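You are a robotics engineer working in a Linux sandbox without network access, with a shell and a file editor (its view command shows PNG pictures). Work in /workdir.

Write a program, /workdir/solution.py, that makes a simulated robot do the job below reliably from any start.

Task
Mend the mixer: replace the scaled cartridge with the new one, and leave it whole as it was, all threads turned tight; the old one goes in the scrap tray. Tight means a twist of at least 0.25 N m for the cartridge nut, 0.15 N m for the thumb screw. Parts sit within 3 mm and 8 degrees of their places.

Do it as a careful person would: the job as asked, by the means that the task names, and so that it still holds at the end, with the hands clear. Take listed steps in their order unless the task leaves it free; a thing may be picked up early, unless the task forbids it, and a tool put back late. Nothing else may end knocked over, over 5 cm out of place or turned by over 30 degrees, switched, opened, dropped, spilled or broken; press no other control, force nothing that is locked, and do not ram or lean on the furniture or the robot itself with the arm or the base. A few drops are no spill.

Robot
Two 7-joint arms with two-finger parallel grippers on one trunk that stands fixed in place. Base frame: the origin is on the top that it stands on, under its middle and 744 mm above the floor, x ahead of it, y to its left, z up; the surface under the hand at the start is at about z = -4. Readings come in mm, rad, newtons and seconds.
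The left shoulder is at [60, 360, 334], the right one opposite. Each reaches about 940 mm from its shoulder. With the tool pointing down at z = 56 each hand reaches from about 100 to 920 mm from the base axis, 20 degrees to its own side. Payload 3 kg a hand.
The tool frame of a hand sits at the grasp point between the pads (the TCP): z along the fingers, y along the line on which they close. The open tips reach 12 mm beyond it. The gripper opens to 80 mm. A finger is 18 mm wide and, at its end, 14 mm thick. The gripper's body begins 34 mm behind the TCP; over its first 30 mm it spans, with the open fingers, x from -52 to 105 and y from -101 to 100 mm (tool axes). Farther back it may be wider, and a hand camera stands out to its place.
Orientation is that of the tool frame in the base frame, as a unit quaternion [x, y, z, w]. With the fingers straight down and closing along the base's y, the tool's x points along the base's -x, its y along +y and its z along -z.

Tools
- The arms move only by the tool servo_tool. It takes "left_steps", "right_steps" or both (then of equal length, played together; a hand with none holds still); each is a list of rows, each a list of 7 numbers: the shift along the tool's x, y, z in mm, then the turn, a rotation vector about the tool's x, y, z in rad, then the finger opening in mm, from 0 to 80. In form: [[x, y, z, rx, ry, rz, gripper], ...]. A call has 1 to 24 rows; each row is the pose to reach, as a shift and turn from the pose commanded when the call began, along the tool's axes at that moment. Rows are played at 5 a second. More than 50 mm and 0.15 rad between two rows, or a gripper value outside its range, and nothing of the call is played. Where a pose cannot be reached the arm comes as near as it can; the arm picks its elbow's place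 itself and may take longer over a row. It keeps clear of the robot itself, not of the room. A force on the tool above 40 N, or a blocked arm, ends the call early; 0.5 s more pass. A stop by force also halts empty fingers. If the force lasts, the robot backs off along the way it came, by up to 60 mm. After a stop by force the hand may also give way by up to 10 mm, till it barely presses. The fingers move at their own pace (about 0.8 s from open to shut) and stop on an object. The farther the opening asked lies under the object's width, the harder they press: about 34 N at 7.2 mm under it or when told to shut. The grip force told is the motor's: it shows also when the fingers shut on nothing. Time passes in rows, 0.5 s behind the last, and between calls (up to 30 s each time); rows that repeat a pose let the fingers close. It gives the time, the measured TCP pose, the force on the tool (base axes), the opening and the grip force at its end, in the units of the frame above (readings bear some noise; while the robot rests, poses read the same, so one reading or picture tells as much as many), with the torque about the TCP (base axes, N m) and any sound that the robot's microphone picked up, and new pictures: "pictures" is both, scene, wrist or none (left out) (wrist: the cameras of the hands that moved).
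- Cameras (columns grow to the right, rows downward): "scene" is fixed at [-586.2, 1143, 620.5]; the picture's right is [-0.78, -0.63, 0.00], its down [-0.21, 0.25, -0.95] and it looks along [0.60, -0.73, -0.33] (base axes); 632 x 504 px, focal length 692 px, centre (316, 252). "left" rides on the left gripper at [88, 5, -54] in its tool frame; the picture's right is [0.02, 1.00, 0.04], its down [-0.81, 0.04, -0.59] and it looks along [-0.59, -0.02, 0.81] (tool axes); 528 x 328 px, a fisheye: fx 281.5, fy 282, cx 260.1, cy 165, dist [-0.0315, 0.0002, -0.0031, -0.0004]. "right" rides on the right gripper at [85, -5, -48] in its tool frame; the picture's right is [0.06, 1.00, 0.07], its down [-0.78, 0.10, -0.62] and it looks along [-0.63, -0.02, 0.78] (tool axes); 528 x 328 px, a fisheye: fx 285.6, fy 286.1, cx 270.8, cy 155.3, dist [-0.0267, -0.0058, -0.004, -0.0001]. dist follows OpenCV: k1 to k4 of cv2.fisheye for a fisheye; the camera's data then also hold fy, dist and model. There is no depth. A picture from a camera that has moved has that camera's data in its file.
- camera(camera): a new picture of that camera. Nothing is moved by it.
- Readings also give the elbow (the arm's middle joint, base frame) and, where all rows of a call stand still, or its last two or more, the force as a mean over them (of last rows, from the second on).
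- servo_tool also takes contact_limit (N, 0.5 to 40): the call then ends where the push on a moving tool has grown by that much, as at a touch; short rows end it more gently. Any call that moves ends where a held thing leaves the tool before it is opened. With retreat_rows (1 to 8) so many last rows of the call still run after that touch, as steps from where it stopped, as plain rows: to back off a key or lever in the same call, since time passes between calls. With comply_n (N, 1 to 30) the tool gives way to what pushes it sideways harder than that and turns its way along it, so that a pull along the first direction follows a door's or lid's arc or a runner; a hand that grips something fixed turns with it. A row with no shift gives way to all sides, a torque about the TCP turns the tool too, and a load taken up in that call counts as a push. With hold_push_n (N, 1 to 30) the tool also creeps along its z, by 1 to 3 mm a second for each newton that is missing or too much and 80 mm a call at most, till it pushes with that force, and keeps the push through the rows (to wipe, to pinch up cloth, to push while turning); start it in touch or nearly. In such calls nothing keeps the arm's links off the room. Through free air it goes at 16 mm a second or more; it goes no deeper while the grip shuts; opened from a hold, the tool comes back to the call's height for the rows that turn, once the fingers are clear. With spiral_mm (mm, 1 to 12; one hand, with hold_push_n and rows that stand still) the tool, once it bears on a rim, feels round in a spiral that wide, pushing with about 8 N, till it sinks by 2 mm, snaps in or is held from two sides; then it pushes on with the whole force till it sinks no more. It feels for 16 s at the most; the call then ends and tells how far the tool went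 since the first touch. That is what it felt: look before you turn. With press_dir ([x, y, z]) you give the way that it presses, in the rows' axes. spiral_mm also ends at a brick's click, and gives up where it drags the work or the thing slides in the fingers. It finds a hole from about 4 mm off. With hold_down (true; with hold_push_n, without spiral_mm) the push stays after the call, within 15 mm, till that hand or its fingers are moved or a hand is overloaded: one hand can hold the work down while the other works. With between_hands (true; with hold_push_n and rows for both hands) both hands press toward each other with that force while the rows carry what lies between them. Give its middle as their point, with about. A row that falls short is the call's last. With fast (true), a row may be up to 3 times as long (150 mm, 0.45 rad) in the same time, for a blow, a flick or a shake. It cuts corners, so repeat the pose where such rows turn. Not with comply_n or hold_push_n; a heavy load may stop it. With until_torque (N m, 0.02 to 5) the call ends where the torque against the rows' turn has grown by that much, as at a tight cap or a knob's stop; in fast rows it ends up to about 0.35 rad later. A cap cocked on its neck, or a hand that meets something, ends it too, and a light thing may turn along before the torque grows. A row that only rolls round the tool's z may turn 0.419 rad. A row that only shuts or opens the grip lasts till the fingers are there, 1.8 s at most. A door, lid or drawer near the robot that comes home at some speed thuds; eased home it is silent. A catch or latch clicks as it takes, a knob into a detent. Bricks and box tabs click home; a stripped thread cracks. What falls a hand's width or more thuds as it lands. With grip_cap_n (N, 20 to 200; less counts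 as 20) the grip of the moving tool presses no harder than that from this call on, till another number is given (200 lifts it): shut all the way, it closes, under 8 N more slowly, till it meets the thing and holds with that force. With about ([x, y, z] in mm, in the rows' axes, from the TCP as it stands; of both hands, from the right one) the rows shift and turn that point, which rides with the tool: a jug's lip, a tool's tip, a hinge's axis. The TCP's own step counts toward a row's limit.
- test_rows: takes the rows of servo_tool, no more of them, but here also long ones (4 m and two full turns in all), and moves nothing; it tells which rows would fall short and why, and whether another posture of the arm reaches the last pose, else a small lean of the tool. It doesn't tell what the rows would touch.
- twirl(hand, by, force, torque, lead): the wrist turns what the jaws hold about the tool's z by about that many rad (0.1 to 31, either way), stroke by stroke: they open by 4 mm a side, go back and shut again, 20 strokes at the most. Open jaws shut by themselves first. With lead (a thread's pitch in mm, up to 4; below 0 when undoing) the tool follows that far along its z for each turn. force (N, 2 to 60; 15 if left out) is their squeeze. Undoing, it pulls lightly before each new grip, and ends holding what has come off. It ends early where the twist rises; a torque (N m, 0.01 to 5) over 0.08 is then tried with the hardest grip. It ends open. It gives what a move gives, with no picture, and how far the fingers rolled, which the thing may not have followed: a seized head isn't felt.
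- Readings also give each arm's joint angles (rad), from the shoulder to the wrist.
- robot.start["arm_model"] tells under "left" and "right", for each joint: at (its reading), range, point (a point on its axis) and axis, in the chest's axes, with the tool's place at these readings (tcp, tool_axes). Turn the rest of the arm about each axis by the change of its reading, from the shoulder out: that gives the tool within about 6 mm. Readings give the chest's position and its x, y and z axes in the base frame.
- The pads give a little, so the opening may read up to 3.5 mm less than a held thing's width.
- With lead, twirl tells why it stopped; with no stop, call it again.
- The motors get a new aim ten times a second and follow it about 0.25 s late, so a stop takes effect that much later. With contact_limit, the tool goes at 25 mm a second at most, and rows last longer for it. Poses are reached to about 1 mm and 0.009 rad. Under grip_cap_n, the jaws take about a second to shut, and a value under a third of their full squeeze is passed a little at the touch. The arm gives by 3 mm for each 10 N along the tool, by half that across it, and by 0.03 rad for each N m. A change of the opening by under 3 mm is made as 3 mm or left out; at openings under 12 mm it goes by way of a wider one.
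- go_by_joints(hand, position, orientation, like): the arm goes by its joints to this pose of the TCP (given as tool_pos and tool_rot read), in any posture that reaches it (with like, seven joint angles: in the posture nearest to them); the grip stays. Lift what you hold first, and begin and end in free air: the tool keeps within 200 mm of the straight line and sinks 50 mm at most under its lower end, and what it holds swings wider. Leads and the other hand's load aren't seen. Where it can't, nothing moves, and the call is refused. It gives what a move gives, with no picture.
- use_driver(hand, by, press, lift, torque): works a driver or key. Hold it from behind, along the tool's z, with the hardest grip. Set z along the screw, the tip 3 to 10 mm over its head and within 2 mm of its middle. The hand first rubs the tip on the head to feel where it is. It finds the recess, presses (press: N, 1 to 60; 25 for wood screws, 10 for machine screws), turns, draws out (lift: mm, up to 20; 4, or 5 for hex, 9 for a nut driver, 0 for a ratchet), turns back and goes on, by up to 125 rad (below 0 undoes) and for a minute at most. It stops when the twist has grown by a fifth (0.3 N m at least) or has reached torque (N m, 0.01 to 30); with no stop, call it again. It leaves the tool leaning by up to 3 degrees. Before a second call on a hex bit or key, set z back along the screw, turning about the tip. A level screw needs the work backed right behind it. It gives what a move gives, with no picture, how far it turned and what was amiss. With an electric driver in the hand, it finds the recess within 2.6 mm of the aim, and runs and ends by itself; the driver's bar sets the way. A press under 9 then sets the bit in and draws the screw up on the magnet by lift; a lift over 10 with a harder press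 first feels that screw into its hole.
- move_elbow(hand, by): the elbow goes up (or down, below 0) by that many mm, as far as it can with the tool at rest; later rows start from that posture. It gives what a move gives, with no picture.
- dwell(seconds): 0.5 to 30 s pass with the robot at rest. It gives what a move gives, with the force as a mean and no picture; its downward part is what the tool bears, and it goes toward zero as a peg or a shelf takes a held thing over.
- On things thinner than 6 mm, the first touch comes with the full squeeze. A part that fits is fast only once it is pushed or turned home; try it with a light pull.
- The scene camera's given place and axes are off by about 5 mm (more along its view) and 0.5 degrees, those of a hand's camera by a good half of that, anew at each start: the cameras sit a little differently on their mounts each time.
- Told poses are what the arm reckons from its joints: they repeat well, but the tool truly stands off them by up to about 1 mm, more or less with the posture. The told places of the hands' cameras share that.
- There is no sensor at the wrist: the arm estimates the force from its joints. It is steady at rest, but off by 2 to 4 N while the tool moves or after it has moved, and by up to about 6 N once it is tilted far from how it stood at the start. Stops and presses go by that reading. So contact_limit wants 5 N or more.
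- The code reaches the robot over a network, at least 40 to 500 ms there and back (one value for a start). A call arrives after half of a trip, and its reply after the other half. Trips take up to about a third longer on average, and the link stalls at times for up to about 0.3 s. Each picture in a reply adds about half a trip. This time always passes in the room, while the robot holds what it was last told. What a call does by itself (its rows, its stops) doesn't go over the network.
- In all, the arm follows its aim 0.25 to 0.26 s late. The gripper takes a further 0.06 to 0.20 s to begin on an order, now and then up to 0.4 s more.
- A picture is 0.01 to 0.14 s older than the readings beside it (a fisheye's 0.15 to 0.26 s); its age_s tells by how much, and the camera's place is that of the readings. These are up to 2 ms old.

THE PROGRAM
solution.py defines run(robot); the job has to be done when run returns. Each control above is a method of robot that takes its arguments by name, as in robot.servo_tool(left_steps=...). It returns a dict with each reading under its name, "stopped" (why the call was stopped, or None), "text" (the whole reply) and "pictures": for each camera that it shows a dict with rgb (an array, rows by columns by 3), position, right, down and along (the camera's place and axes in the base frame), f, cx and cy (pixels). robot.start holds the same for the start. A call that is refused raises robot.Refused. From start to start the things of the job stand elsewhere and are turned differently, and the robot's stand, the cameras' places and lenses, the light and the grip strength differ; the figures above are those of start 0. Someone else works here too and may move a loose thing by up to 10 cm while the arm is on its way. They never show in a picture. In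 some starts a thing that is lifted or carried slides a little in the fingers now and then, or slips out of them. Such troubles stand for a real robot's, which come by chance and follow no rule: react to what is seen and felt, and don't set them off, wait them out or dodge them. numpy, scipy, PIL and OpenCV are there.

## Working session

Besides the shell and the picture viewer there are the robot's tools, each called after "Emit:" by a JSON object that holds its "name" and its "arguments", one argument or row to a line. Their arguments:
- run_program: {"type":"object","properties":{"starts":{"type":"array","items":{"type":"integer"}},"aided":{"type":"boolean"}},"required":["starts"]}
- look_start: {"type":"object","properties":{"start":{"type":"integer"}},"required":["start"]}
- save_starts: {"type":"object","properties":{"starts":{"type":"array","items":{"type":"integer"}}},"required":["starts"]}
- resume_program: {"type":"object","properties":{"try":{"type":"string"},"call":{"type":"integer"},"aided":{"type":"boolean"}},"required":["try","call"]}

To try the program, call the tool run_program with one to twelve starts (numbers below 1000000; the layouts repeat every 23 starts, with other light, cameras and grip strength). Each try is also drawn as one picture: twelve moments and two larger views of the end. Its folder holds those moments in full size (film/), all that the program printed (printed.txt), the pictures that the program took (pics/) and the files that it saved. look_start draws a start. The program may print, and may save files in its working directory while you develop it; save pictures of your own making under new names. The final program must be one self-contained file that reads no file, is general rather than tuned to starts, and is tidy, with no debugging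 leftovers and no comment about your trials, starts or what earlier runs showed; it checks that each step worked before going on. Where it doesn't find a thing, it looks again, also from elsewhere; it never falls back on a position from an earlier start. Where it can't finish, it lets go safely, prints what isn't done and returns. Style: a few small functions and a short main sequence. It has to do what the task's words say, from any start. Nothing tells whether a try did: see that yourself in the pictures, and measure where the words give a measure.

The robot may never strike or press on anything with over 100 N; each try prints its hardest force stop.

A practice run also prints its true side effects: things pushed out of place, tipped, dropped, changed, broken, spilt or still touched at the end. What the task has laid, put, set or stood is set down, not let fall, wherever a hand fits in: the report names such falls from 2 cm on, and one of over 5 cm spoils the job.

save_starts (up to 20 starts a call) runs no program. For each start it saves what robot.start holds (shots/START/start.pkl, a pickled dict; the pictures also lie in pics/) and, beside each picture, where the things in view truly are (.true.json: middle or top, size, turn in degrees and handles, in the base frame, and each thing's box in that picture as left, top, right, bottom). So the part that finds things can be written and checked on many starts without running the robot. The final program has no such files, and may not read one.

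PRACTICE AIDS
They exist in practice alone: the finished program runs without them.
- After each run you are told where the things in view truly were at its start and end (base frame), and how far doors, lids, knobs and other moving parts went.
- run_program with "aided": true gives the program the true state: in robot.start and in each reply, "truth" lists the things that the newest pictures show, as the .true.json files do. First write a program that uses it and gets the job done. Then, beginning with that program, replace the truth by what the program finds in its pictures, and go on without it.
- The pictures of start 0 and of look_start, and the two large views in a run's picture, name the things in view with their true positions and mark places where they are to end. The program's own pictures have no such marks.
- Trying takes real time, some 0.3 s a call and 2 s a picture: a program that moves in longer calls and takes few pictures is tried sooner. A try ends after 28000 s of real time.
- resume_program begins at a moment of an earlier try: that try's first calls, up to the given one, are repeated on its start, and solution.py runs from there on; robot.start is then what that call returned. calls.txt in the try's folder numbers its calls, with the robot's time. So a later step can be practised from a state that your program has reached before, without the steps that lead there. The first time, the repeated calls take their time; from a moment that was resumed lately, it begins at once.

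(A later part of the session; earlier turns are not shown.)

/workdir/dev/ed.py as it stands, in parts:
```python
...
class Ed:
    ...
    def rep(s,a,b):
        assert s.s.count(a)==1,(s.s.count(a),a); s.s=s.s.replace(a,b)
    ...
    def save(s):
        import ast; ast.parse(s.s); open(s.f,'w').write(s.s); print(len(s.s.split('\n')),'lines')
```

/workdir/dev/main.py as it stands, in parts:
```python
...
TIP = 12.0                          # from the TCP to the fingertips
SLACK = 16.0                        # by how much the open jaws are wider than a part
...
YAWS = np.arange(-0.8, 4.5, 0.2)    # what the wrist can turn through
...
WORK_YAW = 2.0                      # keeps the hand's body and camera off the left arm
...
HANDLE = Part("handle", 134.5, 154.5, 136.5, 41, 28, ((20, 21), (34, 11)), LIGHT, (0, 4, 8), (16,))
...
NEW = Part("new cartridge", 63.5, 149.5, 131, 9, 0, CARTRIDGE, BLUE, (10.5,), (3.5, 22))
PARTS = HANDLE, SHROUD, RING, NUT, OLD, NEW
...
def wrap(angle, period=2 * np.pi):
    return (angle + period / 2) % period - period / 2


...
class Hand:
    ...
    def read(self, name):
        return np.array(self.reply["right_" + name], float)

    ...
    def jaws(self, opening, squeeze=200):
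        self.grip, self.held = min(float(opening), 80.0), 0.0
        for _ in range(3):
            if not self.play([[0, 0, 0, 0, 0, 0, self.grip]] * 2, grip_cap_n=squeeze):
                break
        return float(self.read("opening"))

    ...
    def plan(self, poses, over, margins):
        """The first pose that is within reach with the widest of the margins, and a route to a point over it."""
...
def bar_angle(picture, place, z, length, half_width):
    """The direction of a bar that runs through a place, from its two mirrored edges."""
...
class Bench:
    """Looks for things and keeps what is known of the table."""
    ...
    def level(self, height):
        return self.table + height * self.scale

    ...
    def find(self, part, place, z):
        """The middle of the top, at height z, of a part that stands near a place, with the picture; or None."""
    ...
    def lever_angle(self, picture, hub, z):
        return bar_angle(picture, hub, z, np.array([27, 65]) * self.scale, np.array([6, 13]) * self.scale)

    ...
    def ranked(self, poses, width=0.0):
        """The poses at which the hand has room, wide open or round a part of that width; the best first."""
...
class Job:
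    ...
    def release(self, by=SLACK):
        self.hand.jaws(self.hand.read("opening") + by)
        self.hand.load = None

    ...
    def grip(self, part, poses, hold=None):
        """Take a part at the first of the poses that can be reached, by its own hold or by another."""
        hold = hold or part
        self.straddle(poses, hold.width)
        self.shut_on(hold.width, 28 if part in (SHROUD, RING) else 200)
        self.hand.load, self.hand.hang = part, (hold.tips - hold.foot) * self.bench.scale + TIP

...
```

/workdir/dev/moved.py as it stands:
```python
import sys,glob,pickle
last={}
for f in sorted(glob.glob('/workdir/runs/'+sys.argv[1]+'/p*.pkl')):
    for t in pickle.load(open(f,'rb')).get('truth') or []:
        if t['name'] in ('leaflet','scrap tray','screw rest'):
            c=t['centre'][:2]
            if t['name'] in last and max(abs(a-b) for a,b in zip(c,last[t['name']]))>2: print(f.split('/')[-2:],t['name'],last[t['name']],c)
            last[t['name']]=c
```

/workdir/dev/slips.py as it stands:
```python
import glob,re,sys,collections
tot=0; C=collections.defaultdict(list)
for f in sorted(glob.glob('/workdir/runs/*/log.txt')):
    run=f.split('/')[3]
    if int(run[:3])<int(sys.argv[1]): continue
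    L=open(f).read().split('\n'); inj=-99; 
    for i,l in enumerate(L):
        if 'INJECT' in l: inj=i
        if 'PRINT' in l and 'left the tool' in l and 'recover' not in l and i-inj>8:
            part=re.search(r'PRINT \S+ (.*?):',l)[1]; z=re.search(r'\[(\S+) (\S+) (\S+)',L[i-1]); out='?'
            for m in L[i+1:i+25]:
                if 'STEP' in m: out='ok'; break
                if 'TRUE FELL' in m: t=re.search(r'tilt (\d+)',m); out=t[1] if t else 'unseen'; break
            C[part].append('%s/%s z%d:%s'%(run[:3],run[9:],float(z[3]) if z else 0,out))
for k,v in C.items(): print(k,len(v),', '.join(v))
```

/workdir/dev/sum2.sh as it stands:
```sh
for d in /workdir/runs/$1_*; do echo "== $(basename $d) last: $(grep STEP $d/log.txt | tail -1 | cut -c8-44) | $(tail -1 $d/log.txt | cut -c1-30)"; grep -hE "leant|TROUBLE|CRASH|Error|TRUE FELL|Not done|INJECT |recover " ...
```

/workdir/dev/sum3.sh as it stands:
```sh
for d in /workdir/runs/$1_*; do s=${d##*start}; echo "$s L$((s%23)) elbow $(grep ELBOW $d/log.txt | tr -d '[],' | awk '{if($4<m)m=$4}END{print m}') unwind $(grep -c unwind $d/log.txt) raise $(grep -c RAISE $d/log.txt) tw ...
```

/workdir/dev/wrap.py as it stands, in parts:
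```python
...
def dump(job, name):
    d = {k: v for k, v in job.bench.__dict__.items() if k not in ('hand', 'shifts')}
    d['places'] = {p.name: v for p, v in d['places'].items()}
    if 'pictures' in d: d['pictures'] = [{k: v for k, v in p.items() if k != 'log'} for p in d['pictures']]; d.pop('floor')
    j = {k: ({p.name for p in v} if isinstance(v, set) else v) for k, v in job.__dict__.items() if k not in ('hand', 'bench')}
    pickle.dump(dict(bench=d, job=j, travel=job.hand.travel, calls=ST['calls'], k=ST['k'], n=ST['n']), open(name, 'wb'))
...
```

```bash
cd /workdir/dev && ./sum2.sh 076 2>/dev/null || bash sum2.sh 076; python3 moved.py '076_*' | head -0; for s in 305 306 308 310 311 312 313 314 315 316 319 320; do python3 moved.py 076_start$s; done; bash sum3.sh 076
```

```text
== 076_start305 last: STEP 16 scrap scaled cartridge call 7 |  1018  END
 253 approach SLIP [262.6 76.5 78.1 2.00 -0.00] open 18.0  <limiter ring>
 294  = limiter ring [352.0, 79.0, -1.0] yaw -98.0 tilt 0 [-6.0, 4.0]
 587  = cartridge nut [456.0, -40.0, 4.0] yaw -134.0 tilt 0 [-6.0, 15.0]
== 076_start306 last: STEP 16 scrap scaled cartridge call 1 |   978  END
== 076_start308 last: STEP 16 scrap scaled cartridge call 7 |  1106  END
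 794 shut_on the fingers did not find the part [367.6 -63.9 14.0 2.00 0.00] open 0.0  <shroud>
 840  = shroud [301.0, -74.0, 6.0] yaw -91.0 tilt 0 [-5.0, 18.0]
== 076_start310 last: STEP 16 scrap scaled cartridge call 6 |  1106  END
== 076_start311 last: STEP 16 scrap scaled cartridge call 6 |  1281  END
 320 approach SLIP [452.3 -68.3 39.9 2.00 0.00] open 35.5  <shroud>
 377  = shroud [458.0, -58.0, 8.0] yaw -102.0 tilt 0 [-5.0, 21.0]
 877 approach SLIP [335.6 -91.1 58.7 2.00 0.00] open 0.0  <limiter ring>
 927  = limiter ring [388.0, -177.0, 0.0] yaw -98.0 tilt 0 [-5.0, 5.0]
== 076_start312 last: STEP 16 scrap scaled cartridge call 5 |   789  END
== 076_start313 last: STEP 16 scrap scaled cartridge call 5 |   924  END
 686 feel stopped in row 1 (right hand): the force on the tool passed its limit at 40 N (t [135.5 108.3 129.3  <limiter ring>
 696 feel stopped in row 1 (right hand): the force on the tool passed its limit at 40 N (t [135.6 110.2 128.3  <limiter ring>
== 076_start314 last: STEP 16 scrap scaled cartridge call 6 |   913  END
 309 approach SLIP [186.8 106.7 186.5 2.00 -0.00] open 0.0  <cartridge nut>
 425 approach SLIP [231.8 270.2 101.1 2.80 -0.00] open 0.0  <new cartridge>
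 465  = new cartridge [236.0, 286.0, 37.0] yaw -4.0 tilt 0 [-8.0, 82.0]
== 076_start315 last: STEP 16 scrap scaled cartridge call 5 |  1038  END
== 076_start316 last: STEP 16 scrap scaled cartridge call 5 |   814  END
== 076_start319 last: STEP 16 scrap scaled cartridge call 6 |  1208  END
== 076_start320 last: STEP 16 scrap scaled cartridge call 5 |   829  END
305 L6 elbow -430.0 unwind 4 raise 0 twist 0.36 0.27 0.33 0.33 0.24  feel -8.2 0.5 5.5 -0.1 -0.0 0.8 1.1 -0.5 
306 L7 elbow -432.0 unwind 2 raise 0 twist 0.21 0.33 0.40 0.26 0.31  feel 0.8 4.8 0.1 0.1 0.9 1.8 -0.4 
308 L9 elbow  unwind 3 raise 2 twist 0.22 0.36 0.31 0.20 0.23  feel 0.0 4.0 -0.7 -0.5 0.2 0.7 -1.1 
310 L11 elbow  unwind 3 raise 2 twist 0.44 0.50 0.34 0.28  feel 0.8 4.7 -0.2 -0.2 0.8 1.2 -0.6 
311 L12 elbow -462.9 unwind 3 raise 2 twist 0.17 0.43 0.39 0.25 0.22  feel -4.7 0.9 4.6 0.1 -8.5 0.3 1.1 1.9 -0.3 
312 L13 elbow -414.0 unwind 1 raise 0 twist 0.50 0.35 0.15 0.32 0.32  feel 0.7 3.8 0.1 0.1 1.0 1.5 -0.2 
313 L14 elbow -429.0 unwind 1 raise 1 twist 0.62 0.27 0.51 0.43 0.27  feel 0.1 4.3 -0.2 -0.4 0.9 0.9 -0.6 
314 L15 elbow -406.0 unwind 2 raise 2 twist 0.41 0.27 0.31 0.33 0.25  feel 3.8 -14.5 0.1 3.8 -0.5 -0.7 0.5 0.7 -1.0 
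315 L16 elbow -429.9 unwind 1 raise 0 twist 0.51 0.24 0.57 0.50 0.47  feel 0.2 4.5 -0.5 -0.7 0.5 1.0 -1.2 
316 L17 elbow -429.1 unwind 1 raise 0 twist 0.60 0.55 0.37 0.36  feel 0.5 3.8 -0.2 -0.1 1.0 1.2 -0.3 
319 L20 elbow -406.2 unwind 1 raise 2 twist 0.60 0.47 0.23 0.22  feel 0.5 4.4 -0.5 -0.2 0.6 1.4 -0.6 
320 L21 elbow  unwind 1 raise 0 twist 0.50 0.43 0.21 0.19  feel 0.9 4.1 0.3 0.5 1.5 1.7 -0.1 Exception ignored on flushing sys.stdout:
BrokenPipeError: [Errno 32] Broken pipe
```

```bash
cd /workdir/runs && sed -n '/STEP 12/,/STEP 14/p' 076_start313/log.txt | cut -c1-220; echo; grep -n "tests" 076_start306/log.txt | cut -c1-150; sed -n '/STEP 9/,/STEP 10/p' 076_start306/log.txt | cut -c1-160
```

```text
  647  STEP 12 refit limiter ring call 439
  647    find limiter ring, [392.0 -20.0], 3.79
  655      -> ([392.2 -19.6], {}) 
  655      TRUE [392.0, -19.0, -1.0] yaw -101.0 tilt 0 err [0.25 -0.62]
  676   lower -> -0.45 
  685    lower -> 0.88 
  686    STOP stopped in row 1 (right hand): the force on the tool passed its limit at 40 N (the readings are from after the stop); th
  686    TROUBLE in feel stopped in row 1 (right hand): the force on the tool passed its limit at 40 N (t [135.5 108.3 129.3 2.00 -0.00] open 24.6 call 464 
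  686  PRINT refit limiter ring: stopped in row 1 (right hand): the force on the tool passed its limit at 40 N (the readings are from after the stop); the commanded pose is now the measured one
  686  recover limiter ring
  695    lower -> -0.22 
  696    STOP stopped in row 1 (right hand): the force on the tool passed its limit at 40 N (the readings are from after the stop); th
  696    TROUBLE in feel stopped in row 1 (right hand): the force on the tool passed its limit at 40 N (t [135.6 110.2 128.3 2.00 0.00] open 24.6 call 470 
  696  PRINT refit limiter ring: stopped in row 1 (right hand): the force on the tool passed its limit at 40 N (the readings are from after the stop); the commanded pose is now the measured one
  696  recover limiter ring
  706    lower -> -0.42 
  706   feel -> -0.42 
  706  STEP 13 refit shroud call 476
  706    find shroud, [288.0 -40.0], 18.04
  714      -> ([288.1 -39.8], {}) 
  714      TRUE [288.0, -40.0, 6.0] yaw -104.0 tilt 0 err [0.12 0.25]
  737   lower -> 0.47 
  748    lower -> 0.88 
  749   feel -> 0.88 
  749  STEP 14 refit handle call 502

42:  540      approach -> [26.2 201.4 60.6 1.80 0.00] tests 1331
  384  STEP 9 refit new cartridge call 266
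  384    find new cartridge, [21.0 209.0], 86.63
  394      -> ([26.2 201.4], {}) 
  394      TRUE [26.0, 201.0, 40.0] yaw 26.0 tilt 0 err [0.25 0.38]
  394    bar_angle -> 0.45 
  420       unwind 
  540      approach -> [26.2 201.4 60.6 1.80 0.00] tests 1331
  553     lower -> 1.06 
  556    find new cartridge, [416.0 -240.0], 86.63
  562      -> ([417.2 -238.6], {}) 
  562      TRUE [417.0, -239.0, 40.0] yaw 39.0 tilt 0 err [0.25 0.38]
  562    bar_angle -> 0.67 
  589   lower -> 0.42 
  601    lower -> 0.82 
  602   feel -> 0.82 
  602  STEP 10 refit cartridge nut call 1669
```

```bash
cd /workdir/runs && sed -n '458,478p' 076_start313/calls.txt | cut -c1-420; grep -h "force on the tool passed" 0[5-7]*/log.txt | grep TROUBLE | awk '{print $4}' | sort | uniq -c
```

```text
458 676.2 s servo_tool
459 677.5 s servo_tool
460 677.6 s test_rows
461 679.3 s servo_tool
462 680.7 s servo_tool
463 685.0 s servo_tool
464 685.7 s servo_tool
465 687.4 s servo_tool
466 687.5 s test_rows
467 689.2 s servo_tool
468 690.5 s servo_tool
469 694.8 s servo_tool
470 696.5 s servo_tool
471 698.0 s servo_tool
472 698.2 s test_rows
473 699.8 s servo_tool
474 701.3 s servo_tool
475 705.6 s servo_tool
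476 706.4 s servo_tool
477 706.6 s test_rows
478 708.2 s servo_tool
      7 approach
      4 feel
```

```bash
cd /workdir/dev && cat ed.py && cp main.py main_v11.py && python3 - <<'E'
from ed import Ed
e=Ed()
e.rep('''        self.bench = Bench(self.hand)
''','''        self.bench = Bench(self.hand)
        self.turned = dict.fromkeys(PARTS, 0.0)     # how far the hand has turned each part
''')
e.rep('''    def release(self, by=SLACK):
        self.hand.jaws(self.hand.read("opening") + by)
        self.hand.load = None
''','''    def release(self, by=SLACK):
        self.hand.jaws(self.hand.read("opening") + by)
        if self.hand.load:
            self.turned[self.hand.load] += self.hand.pose[3]
        self.hand.load = None
''')
e.rep('''        self.hand.load, self.hand.hang = part, (hold.tips - hold.foot) * self.bench.scale + TIP
''','''        self.hand.load, self.hand.hang = part, (hold.tips - hold.foot) * self.bench.scale + TIP
        self.turned[part] -= self.hand.pose[3]
''')
e.rep('''            if sight:
                (place, picture), yaws = sight, YAWS
                bench.places[part] = place
                if part is HANDLE:
                    yaws = [1.8 + wrap(bench.lever_angle(picture, place, top) - 0.5 - 1.8)]
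                if part is NEW:
                    flats = bar_angle(picture, place, top, (-5, 5), np.array([3.3, 6.3]) * bench.scale)
                    yaws = wrap(flats, np.pi) + np.array([0, np.pi])
                poses = [[*place, bench.level(part.tips - part.foot) + TIP, yaw, lean] for yaw in yaws]
                if plan := self.hand.plan(bench.ranked(poses, part.width), 35, [20, 6]):
                    return self.grip(part, plan[:1])
''','''            if sight:
                bench.places[part] = sight[0]
                if plan := self.hand.plan(self.fitting_grips(part, *sight, lean), 35, [20, 6]):
                    return self.grip(part, plan[:1])
''')
e.rep('''    def fetch(self, part, lean=0.0):
        """Find a part on the table and lift it upright; from a cramped place it is first moved into the open."""
        bench = self.bench
        top = bench.level(part.height)
''','''    def fitting_grips(self, part, place, picture, lean):
        """Grips on a standing part; first those with which it goes on the mixer turned the right way."""
        bench = self.bench
        top, z = bench.level(part.height), bench.level(part.tips - part.foot) + TIP
        choices = [[WORK_YAW + wrap(self.turned[part])], YAWS]
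        if part is HANDLE:
            choices = [[1.8 + wrap(bench.lever_angle(picture, place, top) - 0.5 - 1.8)]]
        if part is NEW:
            flats = bar_angle(picture, place, top, (-5, 5), np.array([3.3, 6.3]) * bench.scale)
            choices = [wrap(flats, np.pi) + np.array([0, np.pi])]
        return [pose for yaws in choices for pose in bench.ranked([[*place, z, yaw, lean] for yaw in yaws], part.width)]

    def fetch(self, part, lean=0.0):
        """Find a part on the table and lift it upright; from a cramped place it is first moved into the open."""
        bench = self.bench
        top = bench.level(part.height) + 12 * (part is HANDLE)
''')
e.s=e.s.replace("bench.find(part, bench.places[part], top + 12 * (part is HANDLE))","bench.find(part, bench.places[part], top)") if hasattr(e,'s') else None
e.save()
E
grep -n "def fetch" -A26 main.py; cat inj.py inj2.py
```

```text
import re
class Ed:
    def __init__(s,f='/workdir/dev/main.py'): s.f=f; s.s=open(f).read()
    def rep(s,a,b):
        assert s.s.count(a)==1,(s.s.count(a),a); s.s=s.s.replace(a,b)
    def fn(s,name,new):
        m=list(re.finditer(r'^( *)def %s\(.*?\n(?=\n+(?:\1\S|\S)|\Z)'%name,s.s,re.S|re.M))
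        assert len(m)==1,(name,len(m)); m=m[0]
        new=new.strip('\n')
        s.s=s.s[:m.start()]+(new+'\n' if new else '')+s.s[m.end()+(0 if new else 1):]
    def save(s):
        import ast; ast.parse(s.s); open(s.f,'w').write(s.s); print(len(s.s.split('\n')),'lines')
921 lines
798:    def fetch(self, part, lean=0.0):
799-        """Find a part on the table and lift it upright; from a cramped place it is first moved into the open."""
800-        bench = self.bench
801-        top = bench.level(part.height) + 12 * (part is HANDLE)
802-        for _ in range(5):
803-            sight = bench.find(part, bench.places[part], top)
804-            if not sight:
805-                bench.search(part)
806-                sight = bench.find(part, bench.places[part], top)
807-            if not sight and part not in (HANDLE, RING):
808-                self.stand_up(part)
809-                continue
810-            if sight:
811-                bench.places[part] = sight[0]
812-                if plan := self.hand.plan(self.fitting_grips(part, *sight, lean), 35, [20, 6]):
813-                    return self.grip(part, plan[:1])
814-            hold = OLD if part is NEW else part
815-            z = bench.level(max(hold.tips - hold.foot, 4)) + TIP
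816-            poses = [[*bench.places[part], z, yaw, tilt] for yaw in YAWS for tilt in LEANS]
817-            self.grip(part, bench.ranked(poses, hold.width), hold)
818-            self.set_down(part)
819-        raise Trouble("it cannot be taken up")
820-
821-    def scrap(self, part):
822-        """Draw the old cartridge and stand it in the tray, leaning the hand if the tray asks for it."""
823-        bench = self.bench
824-        for _ in range(3):

import time
_rng = np.random.default_rng(int(time.time() * 1e6) % 2 ** 31)
P_DROP = {"default": 0.08, "scaled cartridge": 0.5, "new cartridge": 0.4}
def INJECT(k):
    job = ST.get('job')
    if not job or not job.hand.load or not job.hand.held or 'right_steps' not in k: ST['armed'] = True; return
    rows = k['right_steps']
    if ST.get('armed') and len(k) == 1 and len(rows) > 8:
        ST['armed'] = False
        name = ST['part'].name
        if (ST['k'] in ST.setdefault('dropped', set())) or _rng.random() > P_DROP.get(name, P_DROP['default']): return
        ST['dropped'].add(ST['k'])
        n = int(_rng.integers(min(8, len(rows) - 3), len(rows) - 1))
        k['right_steps'] = rows[:n] + [r[:6] + [job.hand.held + 14] for r in rows[n:n + 3]]
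        log('INJECT', name, 'row', n, 'of', len(rows), 'at', fmt(job.hand.aim + job.hand.aim_axes @ rows[n][:3]))
        return True

P_DROP = {"default": 0.0, "scaled cartridge": 0.5, "new cartridge": 0.8, "shroud": 0.3, "cartridge nut": 0.3}
def tell(*a): pass
```

```bash
cd /workdir && python3 dev/slips.py 0 | tail -40 | cut -c1-170; cat dev/main.py dev/wrap.py dev/inj.py dev/inj2.py > solution.py && echo "def tell(*a): pass" >> solution.py
```

```text
handle 10 024/131 z215:41, 045/128 z174:ok, 049/122 z184:ok, 049/201 z41:0, 049/204 z147:0, 049/206 z48:unseen, 049/219 z185:0, 049/219 z185:ok, 062/257 z123:0, 074/320 z
cartridge nut 25 024/131 z192:0, 047/204 z182:90, 047/206 z37:0, 047/206 z146:0, 047/209 z57:0, 047/209 z194:0, 047/219 z170:90, 049/122 z170:ok, 049/143 z128:90, 049/201
shroud 12 024/139 z53:0, 027/128 z31:0, 047/206 z176:ok, 049/209 z177:ok, 049/209 z189:ok, 056/128 z31:0, 062/271 z43:34, 062/271 z47:?, 062/271 z121:ok, 066/271 z25:0, 0
new cartridge 14 024/143 z115:0, 045/115 z202:90, 045/122 z114:0, 047/201 z68:0, 047/204 z205:90, 047/204 z152:90, 047/209 z172:0, 047/215 z100:0, 052/228 z184:90, 062/26
scaled cartridge 6 024/74 z199:0, 043/121 z200:90, 064/257 z24:90, 064/257 z6:?, 064/271 z4:?, 068/306 z189:ok
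limiter ring 8 045/126 z14:0, 047/206 z178:ok, 049/122 z183:unseen, 049/143 z182:0, 049/209 z183:0, 055/250 z35:0, 076/305 z78:0, 076/311 z58:0
```

Emit:
{"name": "run_program", "arguments": {
  "starts": [312,313,314,315,316,317,318,319,320,321,322,308],
  "aided": true
}}

```text
start 312: the program ran to its end; ended at 9 s after 5 calls; force stops 0; side effects: none; picture: runs/077_start312/film.png
truly, at the start (base frame, mm): new cartridge middle [132.0, 188.0, 37.0], turned 134.0 degrees; mixer handle middle [144.0, -2.0, 134.0], turned -96.0 degrees; tap shroud middle [176.0, -5.0, 112.0], turned -96.0 degrees; thumb screw middle [176.0, -5.0, 144.0], turned 103.0 degrees; scrap top [183.0, -233.0, 0.0], turned -105.0 degrees; leaflet middle [461.0, 359.0, 130.0], turned -90.0 degrees; scrap tray middle [183.0, -233.0, 11.0], turned -105.0 degrees
truly, at the end (base frame, mm): new cartridge middle [132.0, 188.0, 37.0], turned 134.0 degrees; mixer handle middle [144.0, -2.0, 134.0], turned -96.0 degrees; tap shroud middle [176.0, -5.0, 112.0], turned -96.0 degrees; thumb screw middle [176.0, -5.0, 144.0], turned 103.0 degrees; scrap top [183.0, -233.0, 0.0], turned -105.0 degrees; scrap tray middle [183.0, -233.0, 11.0], turned -105.0 degrees

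start 313: the program ran to its end; ended at 8 s after 5 calls; force stops 0; side effects: none; picture: runs/077_start313/film.png
truly, at the start (base frame, mm): mixer handle middle [105.0, 117.0, 130.0], turned -104.0 degrees; tap shroud middle [135.0, 109.0, 109.0], turned -104.0 degrees; thumb screw middle [135.0, 109.0, 140.0], turned -162.0 degrees; scrap top [89.0, -146.0, -1.0], turned -104.0 degrees; leaflet middle [421.0, 411.0, 129.0], turned -111.0 degrees
truly, at the end (base frame, mm): mixer handle middle [105.0, 117.0, 130.0], turned -104.0 degrees; tap shroud middle [135.0, 109.0, 109.0], turned -104.0 degrees; thumb screw middle [135.0, 109.0, 140.0], turned -162.0 degrees; scrap top [89.0, -146.0, -1.0], turned -104.0 degrees

start 314: the program ran to its end; ended at 8 s after 5 calls; force stops 0; side effects: none; picture: runs/077_start314/film.png
truly, at the start (base frame, mm): new cartridge middle [236.0, 287.0, 37.0], turned -3.0 degrees; mixer handle middle [152.0, 108.0, 144.0], turned -92.0 degrees; tap shroud middle [187.0, 107.0, 120.0], turned -92.0 degrees; thumb screw middle [187.0, 107.0, 156.0], turned -86.0 degrees; scrap top [209.0, -114.0, -5.0], turned -79.0 degrees; leaflet middle [472.0, 389.0, 127.0], turned -104.0 degrees
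truly, at the end (base frame, mm): new cartridge middle [236.0, 287.0, 37.0], turned -3.0 degrees; mixer handle middle [152.0, 108.0, 144.0], turned -92.0 degrees; tap shroud middle [187.0, 107.0, 120.0], turned -92.0 degrees; thumb screw middle [187.0, 107.0, 156.0], turned -86.0 degrees; scrap top [209.0, -114.0, -5.0], turned -79.0 degrees

start 315: the program ran to its end; ended at 10 s after 5 calls; force stops 0; side effects: none; picture: runs/077_start315/film.png
truly, at the start (base frame, mm): new cartridge middle [96.0, 155.0, 37.0], turned 40.0 degrees; mixer handle middle [142.0, 102.0, 146.0], turned -104.0 degrees; tap shroud middle [177.0, 93.0, 122.0], turned -104.0 degrees; thumb screw middle [177.0, 93.0, 159.0], turned -84.0 degrees; scrap top [126.0, -152.0, -5.0], turned -124.0 degrees; leaflet middle [524.0, 403.0, 121.0], turned -108.0 degrees
truly, at the end (base frame, mm): new cartridge middle [96.0, 155.0, 37.0], turned 40.0 degrees; mixer handle middle [142.0, 102.0, 146.0], turned -104.0 degrees; tap shroud middle [177.0, 93.0, 122.0], turned -104.0 degrees; thumb screw middle [177.0, 93.0, 159.0], turned -84.0 degrees; scrap top [126.0, -152.0, -5.0], turned -124.0 degrees

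start 316: the program ran to its end; ended at 9 s after 5 calls; force stops 0; side effects: none; picture: runs/077_start316/film.png
truly, at the start (base frame, mm): new cartridge middle [96.0, 170.0, 32.0], turned -23.0 degrees; mixer handle middle [155.0, 62.0, 128.0], turned -101.0 degrees; tap shroud middle [186.0, 57.0, 106.0], turned -101.0 degrees; thumb screw middle [186.0, 57.0, 138.0], turned 66.0 degrees; scrap top [173.0, -145.0, -5.0], turned -103.0 degrees; leaflet middle [507.0, 351.0, 129.0], turned -102.0 degrees; screw rest middle [282.0, 376.0, 15.0], turned -174.0 degrees
truly, at the end (base frame, mm): new cartridge middle [96.0, 170.0, 32.0], turned -23.0 degrees; mixer handle middle [155.0, 62.0, 128.0], turned -101.0 degrees; tap shroud middle [186.0, 57.0, 106.0], turned -101.0 degrees; thumb screw middle [186.0, 57.0, 138.0], turned 66.0 degrees; scrap top [173.0, -145.0, -5.0], turned -103.0 degrees

start 317: the program ran to its end; ended at 9 s after 5 calls; force stops 0; side effects: none; picture: runs/077_start317/film.png
truly, at the start (base frame, mm): new cartridge middle [287.0, 307.0, 32.0], turned 17.0 degrees; mixer handle middle [136.0, 147.0, 131.0], turned -100.0 degrees; tap shroud middle [168.0, 141.0, 108.0], turned -100.0 degrees; thumb screw middle [168.0, 141.0, 140.0], turned 60.0 degrees; scrap top [162.0, -74.0, -6.0], turned -85.0 degrees; leaflet middle [517.0, 324.0, 127.0], turned -94.0 degrees; screw rest middle [246.0, 452.0, 0.0], turned -149.0 degrees
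truly, at the end (base frame, mm): new cartridge middle [287.0, 307.0, 32.0], turned 17.0 degrees; mixer handle middle [136.0, 147.0, 131.0], turned -100.0 degrees; tap shroud middle [168.0, 141.0, 108.0], turned -100.0 degrees; thumb screw middle [168.0, 141.0, 140.0], turned 60.0 degrees; scrap top [162.0, -74.0, -6.0], turned -85.0 degrees; leaflet middle [517.0, 324.0, 127.0], turned -94.0 degrees

start 318: the program ran to its end; ended at 8 s after 5 calls; force stops 0; side effects: none; picture: runs/077_start318/film.png
truly, at the start (base frame, mm): new cartridge middle [200.0, 229.0, 36.0], turned -17.0 degrees; mixer handle middle [142.0, 129.0, 132.0], turned -104.0 degrees; tap shroud middle [172.0, 121.0, 110.0], turned -104.0 degrees; thumb screw middle [172.0, 121.0, 142.0], turned 155.0 degrees; scrap top [148.0, -117.0, -1.0], turned -96.0 degrees; leaflet middle [546.0, 356.0, 135.0], turned -115.0 degrees; screw rest middle [237.0, 449.0, 5.0], turned -126.0 degrees
truly, at the end (base frame, mm): new cartridge middle [200.0, 229.0, 36.0], turned -17.0 degrees; mixer handle middle [142.0, 129.0, 132.0], turned -104.0 degrees; tap shroud middle [172.0, 121.0, 110.0], turned -104.0 degrees; thumb screw middle [172.0, 121.0, 142.0], turned 155.0 degrees; scrap top [148.0, -117.0, -1.0], turned -96.0 degrees

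start 319: the program ran to its end; ended at 10 s after 5 calls; force stops 0; side effects: none; picture: runs/077_start319/film.png
truly, at the start (base frame, mm): new cartridge middle [244.0, 287.0, 40.0], turned -7.0 degrees; mixer handle middle [113.0, 187.0, 139.0], turned -86.0 degrees; tap shroud middle [146.0, 190.0, 117.0], turned -86.0 degrees; thumb screw middle [146.0, 190.0, 149.0], turned -167.0 degrees; scrap top [190.0, -47.0, 2.0], turned -95.0 degrees; leaflet middle [334.0, 594.0, 123.0], turned -88.0 degrees
truly, at the end (base frame, mm): new cartridge middle [244.0, 287.0, 40.0], turned -7.0 degrees; mixer handle middle [113.0, 187.0, 139.0], turned -86.0 degrees; tap shroud middle [146.0, 190.0, 117.0], turned -86.0 degrees; thumb screw middle [146.0, 190.0, 149.0], turned -167.0 degrees; scrap top [190.0, -47.0, 2.0], turned -95.0 degrees

start 320: the program ran to its end; ended at 8 s after 5 calls; force stops 0; side effects: none; picture: runs/077_start320/film.png
truly, at the start (base frame, mm): new cartridge middle [194.0, 188.0, 34.0], turned 58.0 degrees; mixer handle middle [100.0, 149.0, 130.0], turned -86.0 degrees; tap shroud middle [131.0, 151.0, 108.0], turned -86.0 degrees; thumb screw middle [131.0, 151.0, 138.0], turned -86.0 degrees; scrap top [174.0, -83.0, -2.0], turned -83.0 degrees; leaflet middle [320.0, 477.0, 127.0], turned -89.0 degrees
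truly, at the end (base frame, mm): new cartridge middle [194.0, 188.0, 34.0], turned 58.0 degrees; mixer handle middle [100.0, 149.0, 130.0], turned -86.0 degrees; tap shroud middle [131.0, 151.0, 108.0], turned -86.0 degrees; thumb screw middle [131.0, 151.0, 138.0], turned -86.0 degrees; scrap top [174.0, -83.0, -2.0], turned -83.0 degrees

start 321: the program ran to its end; ended at 8 s after 5 calls; force stops 0; side effects: none; picture: runs/077_start321/film.png
truly, at the start (base frame, mm): new cartridge middle [269.0, 258.0, 42.0], turned 175.0 degrees; mixer handle middle [143.0, 209.0, 146.0], turned -98.0 degrees; tap shroud middle [177.0, 204.0, 122.0], turned -98.0 degrees; thumb screw middle [177.0, 204.0, 155.0], turned -98.0 degrees; scrap top [165.0, -36.0, 3.0], turned -100.0 degrees; leaflet middle [430.0, 586.0, 122.0], turned -85.0 degrees; screw rest middle [177.0, 508.0, 9.0], turned -58.0 degrees
truly, at the end (base frame, mm): new cartridge middle [269.0, 258.0, 42.0], turned 175.0 degrees; mixer handle middle [143.0, 209.0, 146.0], turned -98.0 degrees; tap shroud middle [177.0, 204.0, 122.0], turned -98.0 degrees; thumb screw middle [177.0, 204.0, 155.0], turned -98.0 degrees; scrap top [165.0, -36.0, 3.0], turned -100.0 degrees

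start 322: the program ran to its end; ended at 9 s after 5 calls; force stops 0; side effects: none; picture: runs/077_start322/film.png
truly, at the start (base frame, mm): new cartridge middle [28.0, 95.0, 38.0], turned 131.0 degrees; mixer handle middle [108.0, 166.0, 138.0], turned -93.0 degrees; tap shroud middle [140.0, 164.0, 115.0], turned -93.0 degrees; thumb screw middle [140.0, 164.0, 147.0], turned -93.0 degrees; leaflet middle [363.0, 435.0, 120.0], turned -80.0 degrees
truly, at the end (base frame, mm): new cartridge middle [28.0, 95.0, 38.0], turned 131.0 degrees; mixer handle middle [108.0, 166.0, 138.0], turned -93.0 degrees; tap shroud middle [140.0, 164.0, 115.0], turned -93.0 degrees; thumb screw middle [140.0, 164.0, 147.0], turned -93.0 degrees

start 308: the program ran to its end; ended at 9 s after 5 calls; force stops 0; side effects: none; picture: runs/077_start308/film.png
truly, at the start (base frame, mm): new cartridge middle [149.0, 230.0, 36.0], turned -137.0 degrees; mixer handle middle [141.0, 92.0, 131.0], turned -90.0 degrees; tap shroud middle [173.0, 92.0, 110.0], turned -90.0 degrees; thumb screw middle [173.0, 92.0, 142.0], turned 39.0 degrees; scrap top [203.0, -118.0, -1.0], turned -103.0 degrees; leaflet middle [420.0, 367.0, 117.0], turned -109.0 degrees; scrap tray middle [203.0, -118.0, 10.0], turned -103.0 degrees
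truly, at the end (base frame, mm): new cartridge middle [149.0, 230.0, 36.0], turned -137.0 degrees; mixer handle middle [141.0, 92.0, 131.0], turned -90.0 degrees; tap shroud middle [173.0, 92.0, 110.0], turned -90.0 degrees; thumb screw middle [173.0, 92.0, 142.0], turned 39.0 degrees; scrap top [203.0, -118.0, -1.0], turned -103.0 degrees; leaflet middle [420.0, 367.0, 117.0], turned -109.0 degrees; scrap tray middle [203.0, -118.0, 10.0], turned -103.0 degrees
```

```bash
cd /workdir && tail -4 runs/077_start312/log.txt | cut -c1-200; sed -i "s/if k not in ('hand', 'bench')}/if k not in ('hand', 'bench', 'turned')}/" dev/wrap.py; cat dev/main.py dev/wrap.py dev/inj.py dev/inj2.py > solution.py && echo "def tell(*a): pass" >> solution.py
```

```text
    pickle.dump(dict(bench=d, job=j, travel=job.hand.travel, calls=ST['calls'], k=ST['k'], n=ST['n']), open(name, 'wb'))
    ~~~~~~~~~~~^^^^^^^^^^^^^^^^^^^^^^^^^^^^^^^^^^^^^^^^^^^^^^^^^^^^^^^^^^^^^^^^^^^^^^^^^^^^^^^^^^^^^^^^^^^^^^^^^^^^^^^^^
_pickle.PicklingError: Can't pickle <class '<run_path>.Part'>: import of module '<run_path>' failed
```

Emit:
{"name": "run_program", "arguments": {
  "starts": [312,313,314,315,316,317,318,319,320,321,322,308],
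  "aided": true
}}

```text
start 312: the program ran to its end; ended at 636 s after 457 calls; force stops 4, the hardest at 62 N; side effects: none; picture: runs/078_start312/film.png
truly, at the start (base frame, mm): new cartridge middle [132.0, 188.0, 37.0], turned 134.0 degrees; mixer handle middle [144.0, -2.0, 134.0], turned -96.0 degrees; tap shroud middle [176.0, -5.0, 112.0], turned -96.0 degrees; thumb screw middle [176.0, -5.0, 144.0], turned 103.0 degrees; scrap top [183.0, -233.0, 0.0], turned -105.0 degrees; leaflet middle [461.0, 359.0, 130.0], turned -90.0 degrees; scrap tray middle [183.0, -233.0, 11.0], turned -105.0 degrees
truly, at the end (base frame, mm): new cartridge middle [173.0, -5.0, 115.0], turned 106.0 degrees; limiter ring middle [452.0, -64.0, 1.0], turned -96.0 degrees; mixer handle middle [337.0, -4.0, 6.0], turned -96.0 degrees; cartridge nut middle [642.0, 24.0, 14.0], turned 102.0 degrees; tap shroud middle [356.0, -108.0, 8.0], turned -96.0 degrees; thumb screw middle [369.0, -8.0, 14.0], turned -156.0 degrees; leaflet middle [461.0, 360.0, 130.0], turned -90.0 degrees

start 313: the program ran to its end; ended at 295 s after 198 calls; force stops 2, the hardest at 80 N; side effects: none; picture: runs/078_start313/film.png
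truly, at the start (base frame, mm): mixer handle middle [105.0, 117.0, 130.0], turned -104.0 degrees; tap shroud middle [135.0, 109.0, 109.0], turned -104.0 degrees; thumb screw middle [135.0, 109.0, 140.0], turned -162.0 degrees; scrap top [89.0, -146.0, -1.0], turned -104.0 degrees; leaflet middle [421.0, 411.0, 129.0], turned -111.0 degrees
truly, at the end (base frame, mm): new cartridge middle [84.0, 172.0, 35.0], turned -12.0 degrees; limiter ring middle [135.0, 109.0, 112.0], turned -105.0 degrees; mixer handle middle [294.0, 64.0, 4.0], turned -104.0 degrees; cartridge nut middle [135.0, 109.0, 99.0], turned -105.0 degrees; tap shroud middle [222.0, 32.0, 6.0], turned -103.0 degrees; thumb screw middle [324.0, 56.0, 13.0], turned 170.0 degrees; scaled cartridge middle [135.0, 109.0, 95.0], turned -104.0 degrees; scrap top [89.0, -146.0, -1.0], turned -104.0 degrees; scrap tray middle [89.0, -146.0, 11.0], turned -104.0 degrees; screw rest middle [206.0, 385.0, 4.0], turned -94.0 degrees; leaflet middle [421.0, 411.0, 129.0], turned -111.0 degrees

start 314: the program ran to its end; ended at 960 s after 839 calls; force stops 0; side effects: none; picture: runs/078_start314/film.png
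truly, at the start (base frame, mm): new cartridge middle [236.0, 287.0, 37.0], turned -3.0 degrees; mixer handle middle [152.0, 108.0, 144.0], turned -92.0 degrees; tap shroud middle [187.0, 107.0, 120.0], turned -92.0 degrees; thumb screw middle [187.0, 107.0, 156.0], turned -86.0 degrees; scrap top [209.0, -114.0, -5.0], turned -79.0 degrees; leaflet middle [472.0, 389.0, 127.0], turned -104.0 degrees
truly, at the end (base frame, mm): new cartridge middle [187.0, 108.0, 105.0], turned -91.0 degrees; limiter ring middle [473.0, -45.0, -4.0], turned -92.0 degrees; mixer handle middle [353.0, 44.0, 2.0], turned -92.0 degrees; cartridge nut middle [208.0, 59.0, 22.0], turned 36.0 degrees; tap shroud middle [368.0, -61.0, 4.0], turned -92.0 degrees; thumb screw middle [389.0, 43.0, 12.0], turned 10.0 degrees; scaled cartridge middle [502.0, 79.0, 10.0], turned 59.0 degrees; scrap top [209.0, -116.0, -5.0], turned -77.0 degrees; scrap tray middle [209.0, -116.0, 6.0], turned -77.0 degrees; leaflet middle [472.0, 389.0, 127.0], turned -104.0 degrees

start 315: the program ran to its end; ended at 1697 s after 1073 calls; force stops 0; side effects: none; picture: runs/078_start315/film.png
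truly, at the start (base frame, mm): new cartridge middle [96.0, 155.0, 37.0], turned 40.0 degrees; mixer handle middle [142.0, 102.0, 146.0], turned -104.0 degrees; tap shroud middle [177.0, 93.0, 122.0], turned -104.0 degrees; thumb screw middle [177.0, 93.0, 159.0], turned -84.0 degrees; scrap top [126.0, -152.0, -5.0], turned -124.0 degrees; leaflet middle [524.0, 403.0, 121.0], turned -108.0 degrees
truly, at the end (base frame, mm): new cartridge middle [178.0, 93.0, 106.0], turned 75.0 degrees; limiter ring middle [178.0, 93.0, 126.0], turned -104.0 degrees; mixer handle middle [330.0, 37.0, 2.0], turned -105.0 degrees; cartridge nut middle [177.0, 93.0, 111.0], turned -93.0 degrees; tap shroud middle [155.0, 709.0, 16.0], turned 109.0 degrees; thumb screw middle [365.0, 28.0, 11.0], turned 12.0 degrees; scaled cartridge middle [124.0, -158.0, 41.0], turned 17.0 degrees; scrap top [126.0, -152.0, -5.0], turned -124.0 degrees; screw rest middle [224.0, 362.0, 2.0], turned -64.0 degrees

start 316: the program ran to its end; ended at 861 s after 581 calls; force stops 0; side effects: none; picture: runs/078_start316/film.png
truly, at the start (base frame, mm): new cartridge middle [96.0, 170.0, 32.0], turned -23.0 degrees; mixer handle middle [155.0, 62.0, 128.0], turned -101.0 degrees; tap shroud middle [186.0, 57.0, 106.0], turned -101.0 degrees; thumb screw middle [186.0, 57.0, 138.0], turned 66.0 degrees; scrap top [173.0, -145.0, -5.0], turned -103.0 degrees; leaflet middle [507.0, 351.0, 129.0], turned -102.0 degrees; screw rest middle [282.0, 376.0, 15.0], turned -174.0 degrees
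truly, at the end (base frame, mm): new cartridge middle [186.0, 57.0, 92.0], turned 80.0 degrees; mixer handle middle [155.0, 63.0, 129.0], turned -101.0 degrees; tap shroud middle [187.0, 57.0, 108.0], turned -100.0 degrees; thumb screw middle [186.0, 57.0, 137.0], turned 56.0 degrees; scaled cartridge middle [175.0, -145.0, 36.0], turned -20.0 degrees; scrap top [173.0, -145.0, -5.0], turned -103.0 degrees; scrap tray middle [173.0, -145.0, 6.0], turned -103.0 degrees

start 317: the program ran to its end; ended at 934 s after 565 calls; force stops 0; side effects: none; picture: runs/078_start317/film.png
truly, at the start (base frame, mm): new cartridge middle [287.0, 307.0, 32.0], turned 17.0 degrees; mixer handle middle [136.0, 147.0, 131.0], turned -100.0 degrees; tap shroud middle [168.0, 141.0, 108.0], turned -100.0 degrees; thumb screw middle [168.0, 141.0, 140.0], turned 60.0 degrees; scrap top [162.0, -74.0, -6.0], turned -85.0 degrees; leaflet middle [517.0, 324.0, 127.0], turned -94.0 degrees; screw rest middle [246.0, 452.0, 0.0], turned -149.0 degrees
truly, at the end (base frame, mm): new cartridge middle [168.0, 142.0, 94.0], turned -100.0 degrees; mixer handle middle [136.0, 148.0, 131.0], turned -101.0 degrees; tap shroud middle [168.0, 141.0, 110.0], turned -99.0 degrees; thumb screw middle [168.0, 141.0, 140.0], turned 52.0 degrees; scaled cartridge middle [165.0, -80.0, 36.0], turned -8.0 degrees; scrap top [162.0, -74.0, -6.0], turned -85.0 degrees; scrap tray middle [162.0, -74.0, 5.0], turned -85.0 degrees

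start 318: the program ran to its end; ended at 977 s after 2110 calls; force stops 0; side effects: none; picture: runs/078_start318/film.png
truly, at the start (base frame, mm): new cartridge middle [200.0, 229.0, 36.0], turned -17.0 degrees; mixer handle middle [142.0, 129.0, 132.0], turned -104.0 degrees; tap shroud middle [172.0, 121.0, 110.0], turned -104.0 degrees; thumb screw middle [172.0, 121.0, 142.0], turned 155.0 degrees; scrap top [148.0, -117.0, -1.0], turned -96.0 degrees; leaflet middle [546.0, 356.0, 135.0], turned -115.0 degrees; screw rest middle [237.0, 449.0, 5.0], turned -126.0 degrees
truly, at the end (base frame, mm): new cartridge middle [163.0, 350.0, 12.0], turned -36.0 degrees; limiter ring middle [352.0, -60.0, -1.0], turned -105.0 degrees; mixer handle middle [326.0, 48.0, 5.0], turned -104.0 degrees; cartridge nut middle [448.0, -55.0, 4.0], turned -7.0 degrees; tap shroud middle [256.0, 17.0, 6.0], turned -103.0 degrees; thumb screw middle [358.0, 40.0, 13.0], turned -110.0 degrees; scaled cartridge middle [105.0, 15.0, 12.0], turned -13.0 degrees; scrap top [146.0, -132.0, -1.0], turned -93.0 degrees; scrap tray middle [146.0, -132.0, 11.0], turned -93.0 degrees

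start 319: the program ran to its end; ended at 3007 s after 1975 calls; force stops 0; side effects: none; picture: runs/078_start319/film.png
truly, at the start (base frame, mm): new cartridge middle [244.0, 287.0, 40.0], turned -7.0 degrees; mixer handle middle [113.0, 187.0, 139.0], turned -86.0 degrees; tap shroud middle [146.0, 190.0, 117.0], turned -86.0 degrees; thumb screw middle [146.0, 190.0, 149.0], turned -167.0 degrees; scrap top [190.0, -47.0, 2.0], turned -95.0 degrees; leaflet middle [334.0, 594.0, 123.0], turned -88.0 degrees
truly, at the end (base frame, mm): new cartridge middle [453.0, 143.0, 14.0], turned 43.0 degrees; limiter ring middle [340.0, 25.0, 2.0], turned -86.0 degrees; mixer handle middle [307.0, 126.0, 7.0], turned -86.0 degrees; cartridge nut middle [404.0, 249.0, 7.0], turned 38.0 degrees; tap shroud middle [301.0, 203.0, 9.0], turned -86.0 degrees; thumb screw middle [340.0, 128.0, 16.0], turned 42.0 degrees; scaled cartridge middle [188.0, -48.0, 44.0], turned 7.0 degrees; scrap top [190.0, -46.0, 2.0], turned -95.0 degrees; scrap tray middle [190.0, -46.0, 13.0], turned -95.0 degrees

start 320: the program ran to its end; ended at 1693 s after 1293 calls; force stops 3, the hardest at 88 N; side effects: none; picture: runs/078_start320/film.png
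truly, at the start (base frame, mm): new cartridge middle [194.0, 188.0, 34.0], turned 58.0 degrees; mixer handle middle [100.0, 149.0, 130.0], turned -86.0 degrees; tap shroud middle [131.0, 151.0, 108.0], turned -86.0 degrees; thumb screw middle [131.0, 151.0, 138.0], turned -86.0 degrees; scrap top [174.0, -83.0, -2.0], turned -83.0 degrees; leaflet middle [320.0, 477.0, 127.0], turned -89.0 degrees
truly, at the end (base frame, mm): new cartridge middle [132.0, 151.0, 94.0], turned 94.0 degrees; mixer handle middle [100.0, 149.0, 130.0], turned -86.0 degrees; tap shroud middle [132.0, 151.0, 109.0], turned -28.0 degrees; thumb screw middle [131.0, 151.0, 138.0], turned 74.0 degrees; scaled cartridge middle [171.0, -86.0, 38.0], turned 110.0 degrees; scrap top [173.0, -83.0, -2.0], turned -82.0 degrees; scrap tray middle [173.0, -83.0, 9.0], turned -82.0 degrees

start 321: the program ran to its end; ended at 1461 s after 1147 calls; force stops 0; side effects: none; picture: runs/078_start321/film.png
truly, at the start (base frame, mm): new cartridge middle [269.0, 258.0, 42.0], turned 175.0 degrees; mixer handle middle [143.0, 209.0, 146.0], turned -98.0 degrees; tap shroud middle [177.0, 204.0, 122.0], turned -98.0 degrees; thumb screw middle [177.0, 204.0, 155.0], turned -98.0 degrees; scrap top [165.0, -36.0, 3.0], turned -100.0 degrees; leaflet middle [430.0, 586.0, 122.0], turned -85.0 degrees; screw rest middle [177.0, 508.0, 9.0], turned -58.0 degrees
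truly, at the end (base frame, mm): new cartridge middle [177.0, 205.0, 107.0], turned -99.0 degrees; mixer handle middle [143.0, 210.0, 146.0], turned -99.0 degrees; tap shroud middle [177.0, 205.0, 123.0], turned -97.0 degrees; thumb screw middle [177.0, 204.0, 155.0], turned 5.0 degrees; scaled cartridge middle [166.0, -37.0, 46.0], turned 25.0 degrees; scrap top [165.0, -36.0, 3.0], turned -100.0 degrees; scrap tray middle [165.0, -36.0, 13.0], turned -100.0 degrees

start 322: the program ran to its end; ended at 1545 s after 1065 calls; force stops 0; side effects: none; picture: runs/078_start322/film.png
truly, at the start (base frame, mm): new cartridge middle [28.0, 95.0, 38.0], turned 131.0 degrees; mixer handle middle [108.0, 166.0, 138.0], turned -93.0 degrees; tap shroud middle [140.0, 164.0, 115.0], turned -93.0 degrees; thumb screw middle [140.0, 164.0, 147.0], turned -93.0 degrees; leaflet middle [363.0, 435.0, 120.0], turned -80.0 degrees
truly, at the end (base frame, mm): new cartridge middle [141.0, 164.0, 100.0], turned 87.0 degrees; limiter ring middle [141.0, 165.0, 118.0], turned -97.0 degrees; mixer handle middle [296.0, 85.0, 6.0], turned -90.0 degrees; cartridge nut middle [140.0, 164.0, 104.0], turned -61.0 degrees; tap shroud middle [434.0, 301.0, 21.0], turned -115.0 degrees; thumb screw middle [329.0, 85.0, 15.0], turned -119.0 degrees; scaled cartridge middle [158.0, 27.0, 38.0], turned -74.0 degrees; scrap top [162.0, -64.0, 0.0], turned -108.0 degrees; leaflet middle [363.0, 436.0, 120.0], turned -80.0 degrees; screw rest middle [201.0, 397.0, 6.0], turned -104.0 degrees

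start 308: the program ran to its end; ended at 275 s after 184 calls; force stops 0; side effects: none; picture: runs/078_start308/film.png
truly, at the start (base frame, mm): new cartridge middle [149.0, 230.0, 36.0], turned -137.0 degrees; mixer handle middle [141.0, 92.0, 131.0], turned -90.0 degrees; tap shroud middle [173.0, 92.0, 110.0], turned -90.0 degrees; thumb screw middle [173.0, 92.0, 142.0], turned 39.0 degrees; scrap top [203.0, -118.0, -1.0], turned -103.0 degrees; leaflet middle [420.0, 367.0, 117.0], turned -109.0 degrees; scrap tray middle [203.0, -118.0, 10.0], turned -103.0 degrees
truly, at the end (base frame, mm):
```

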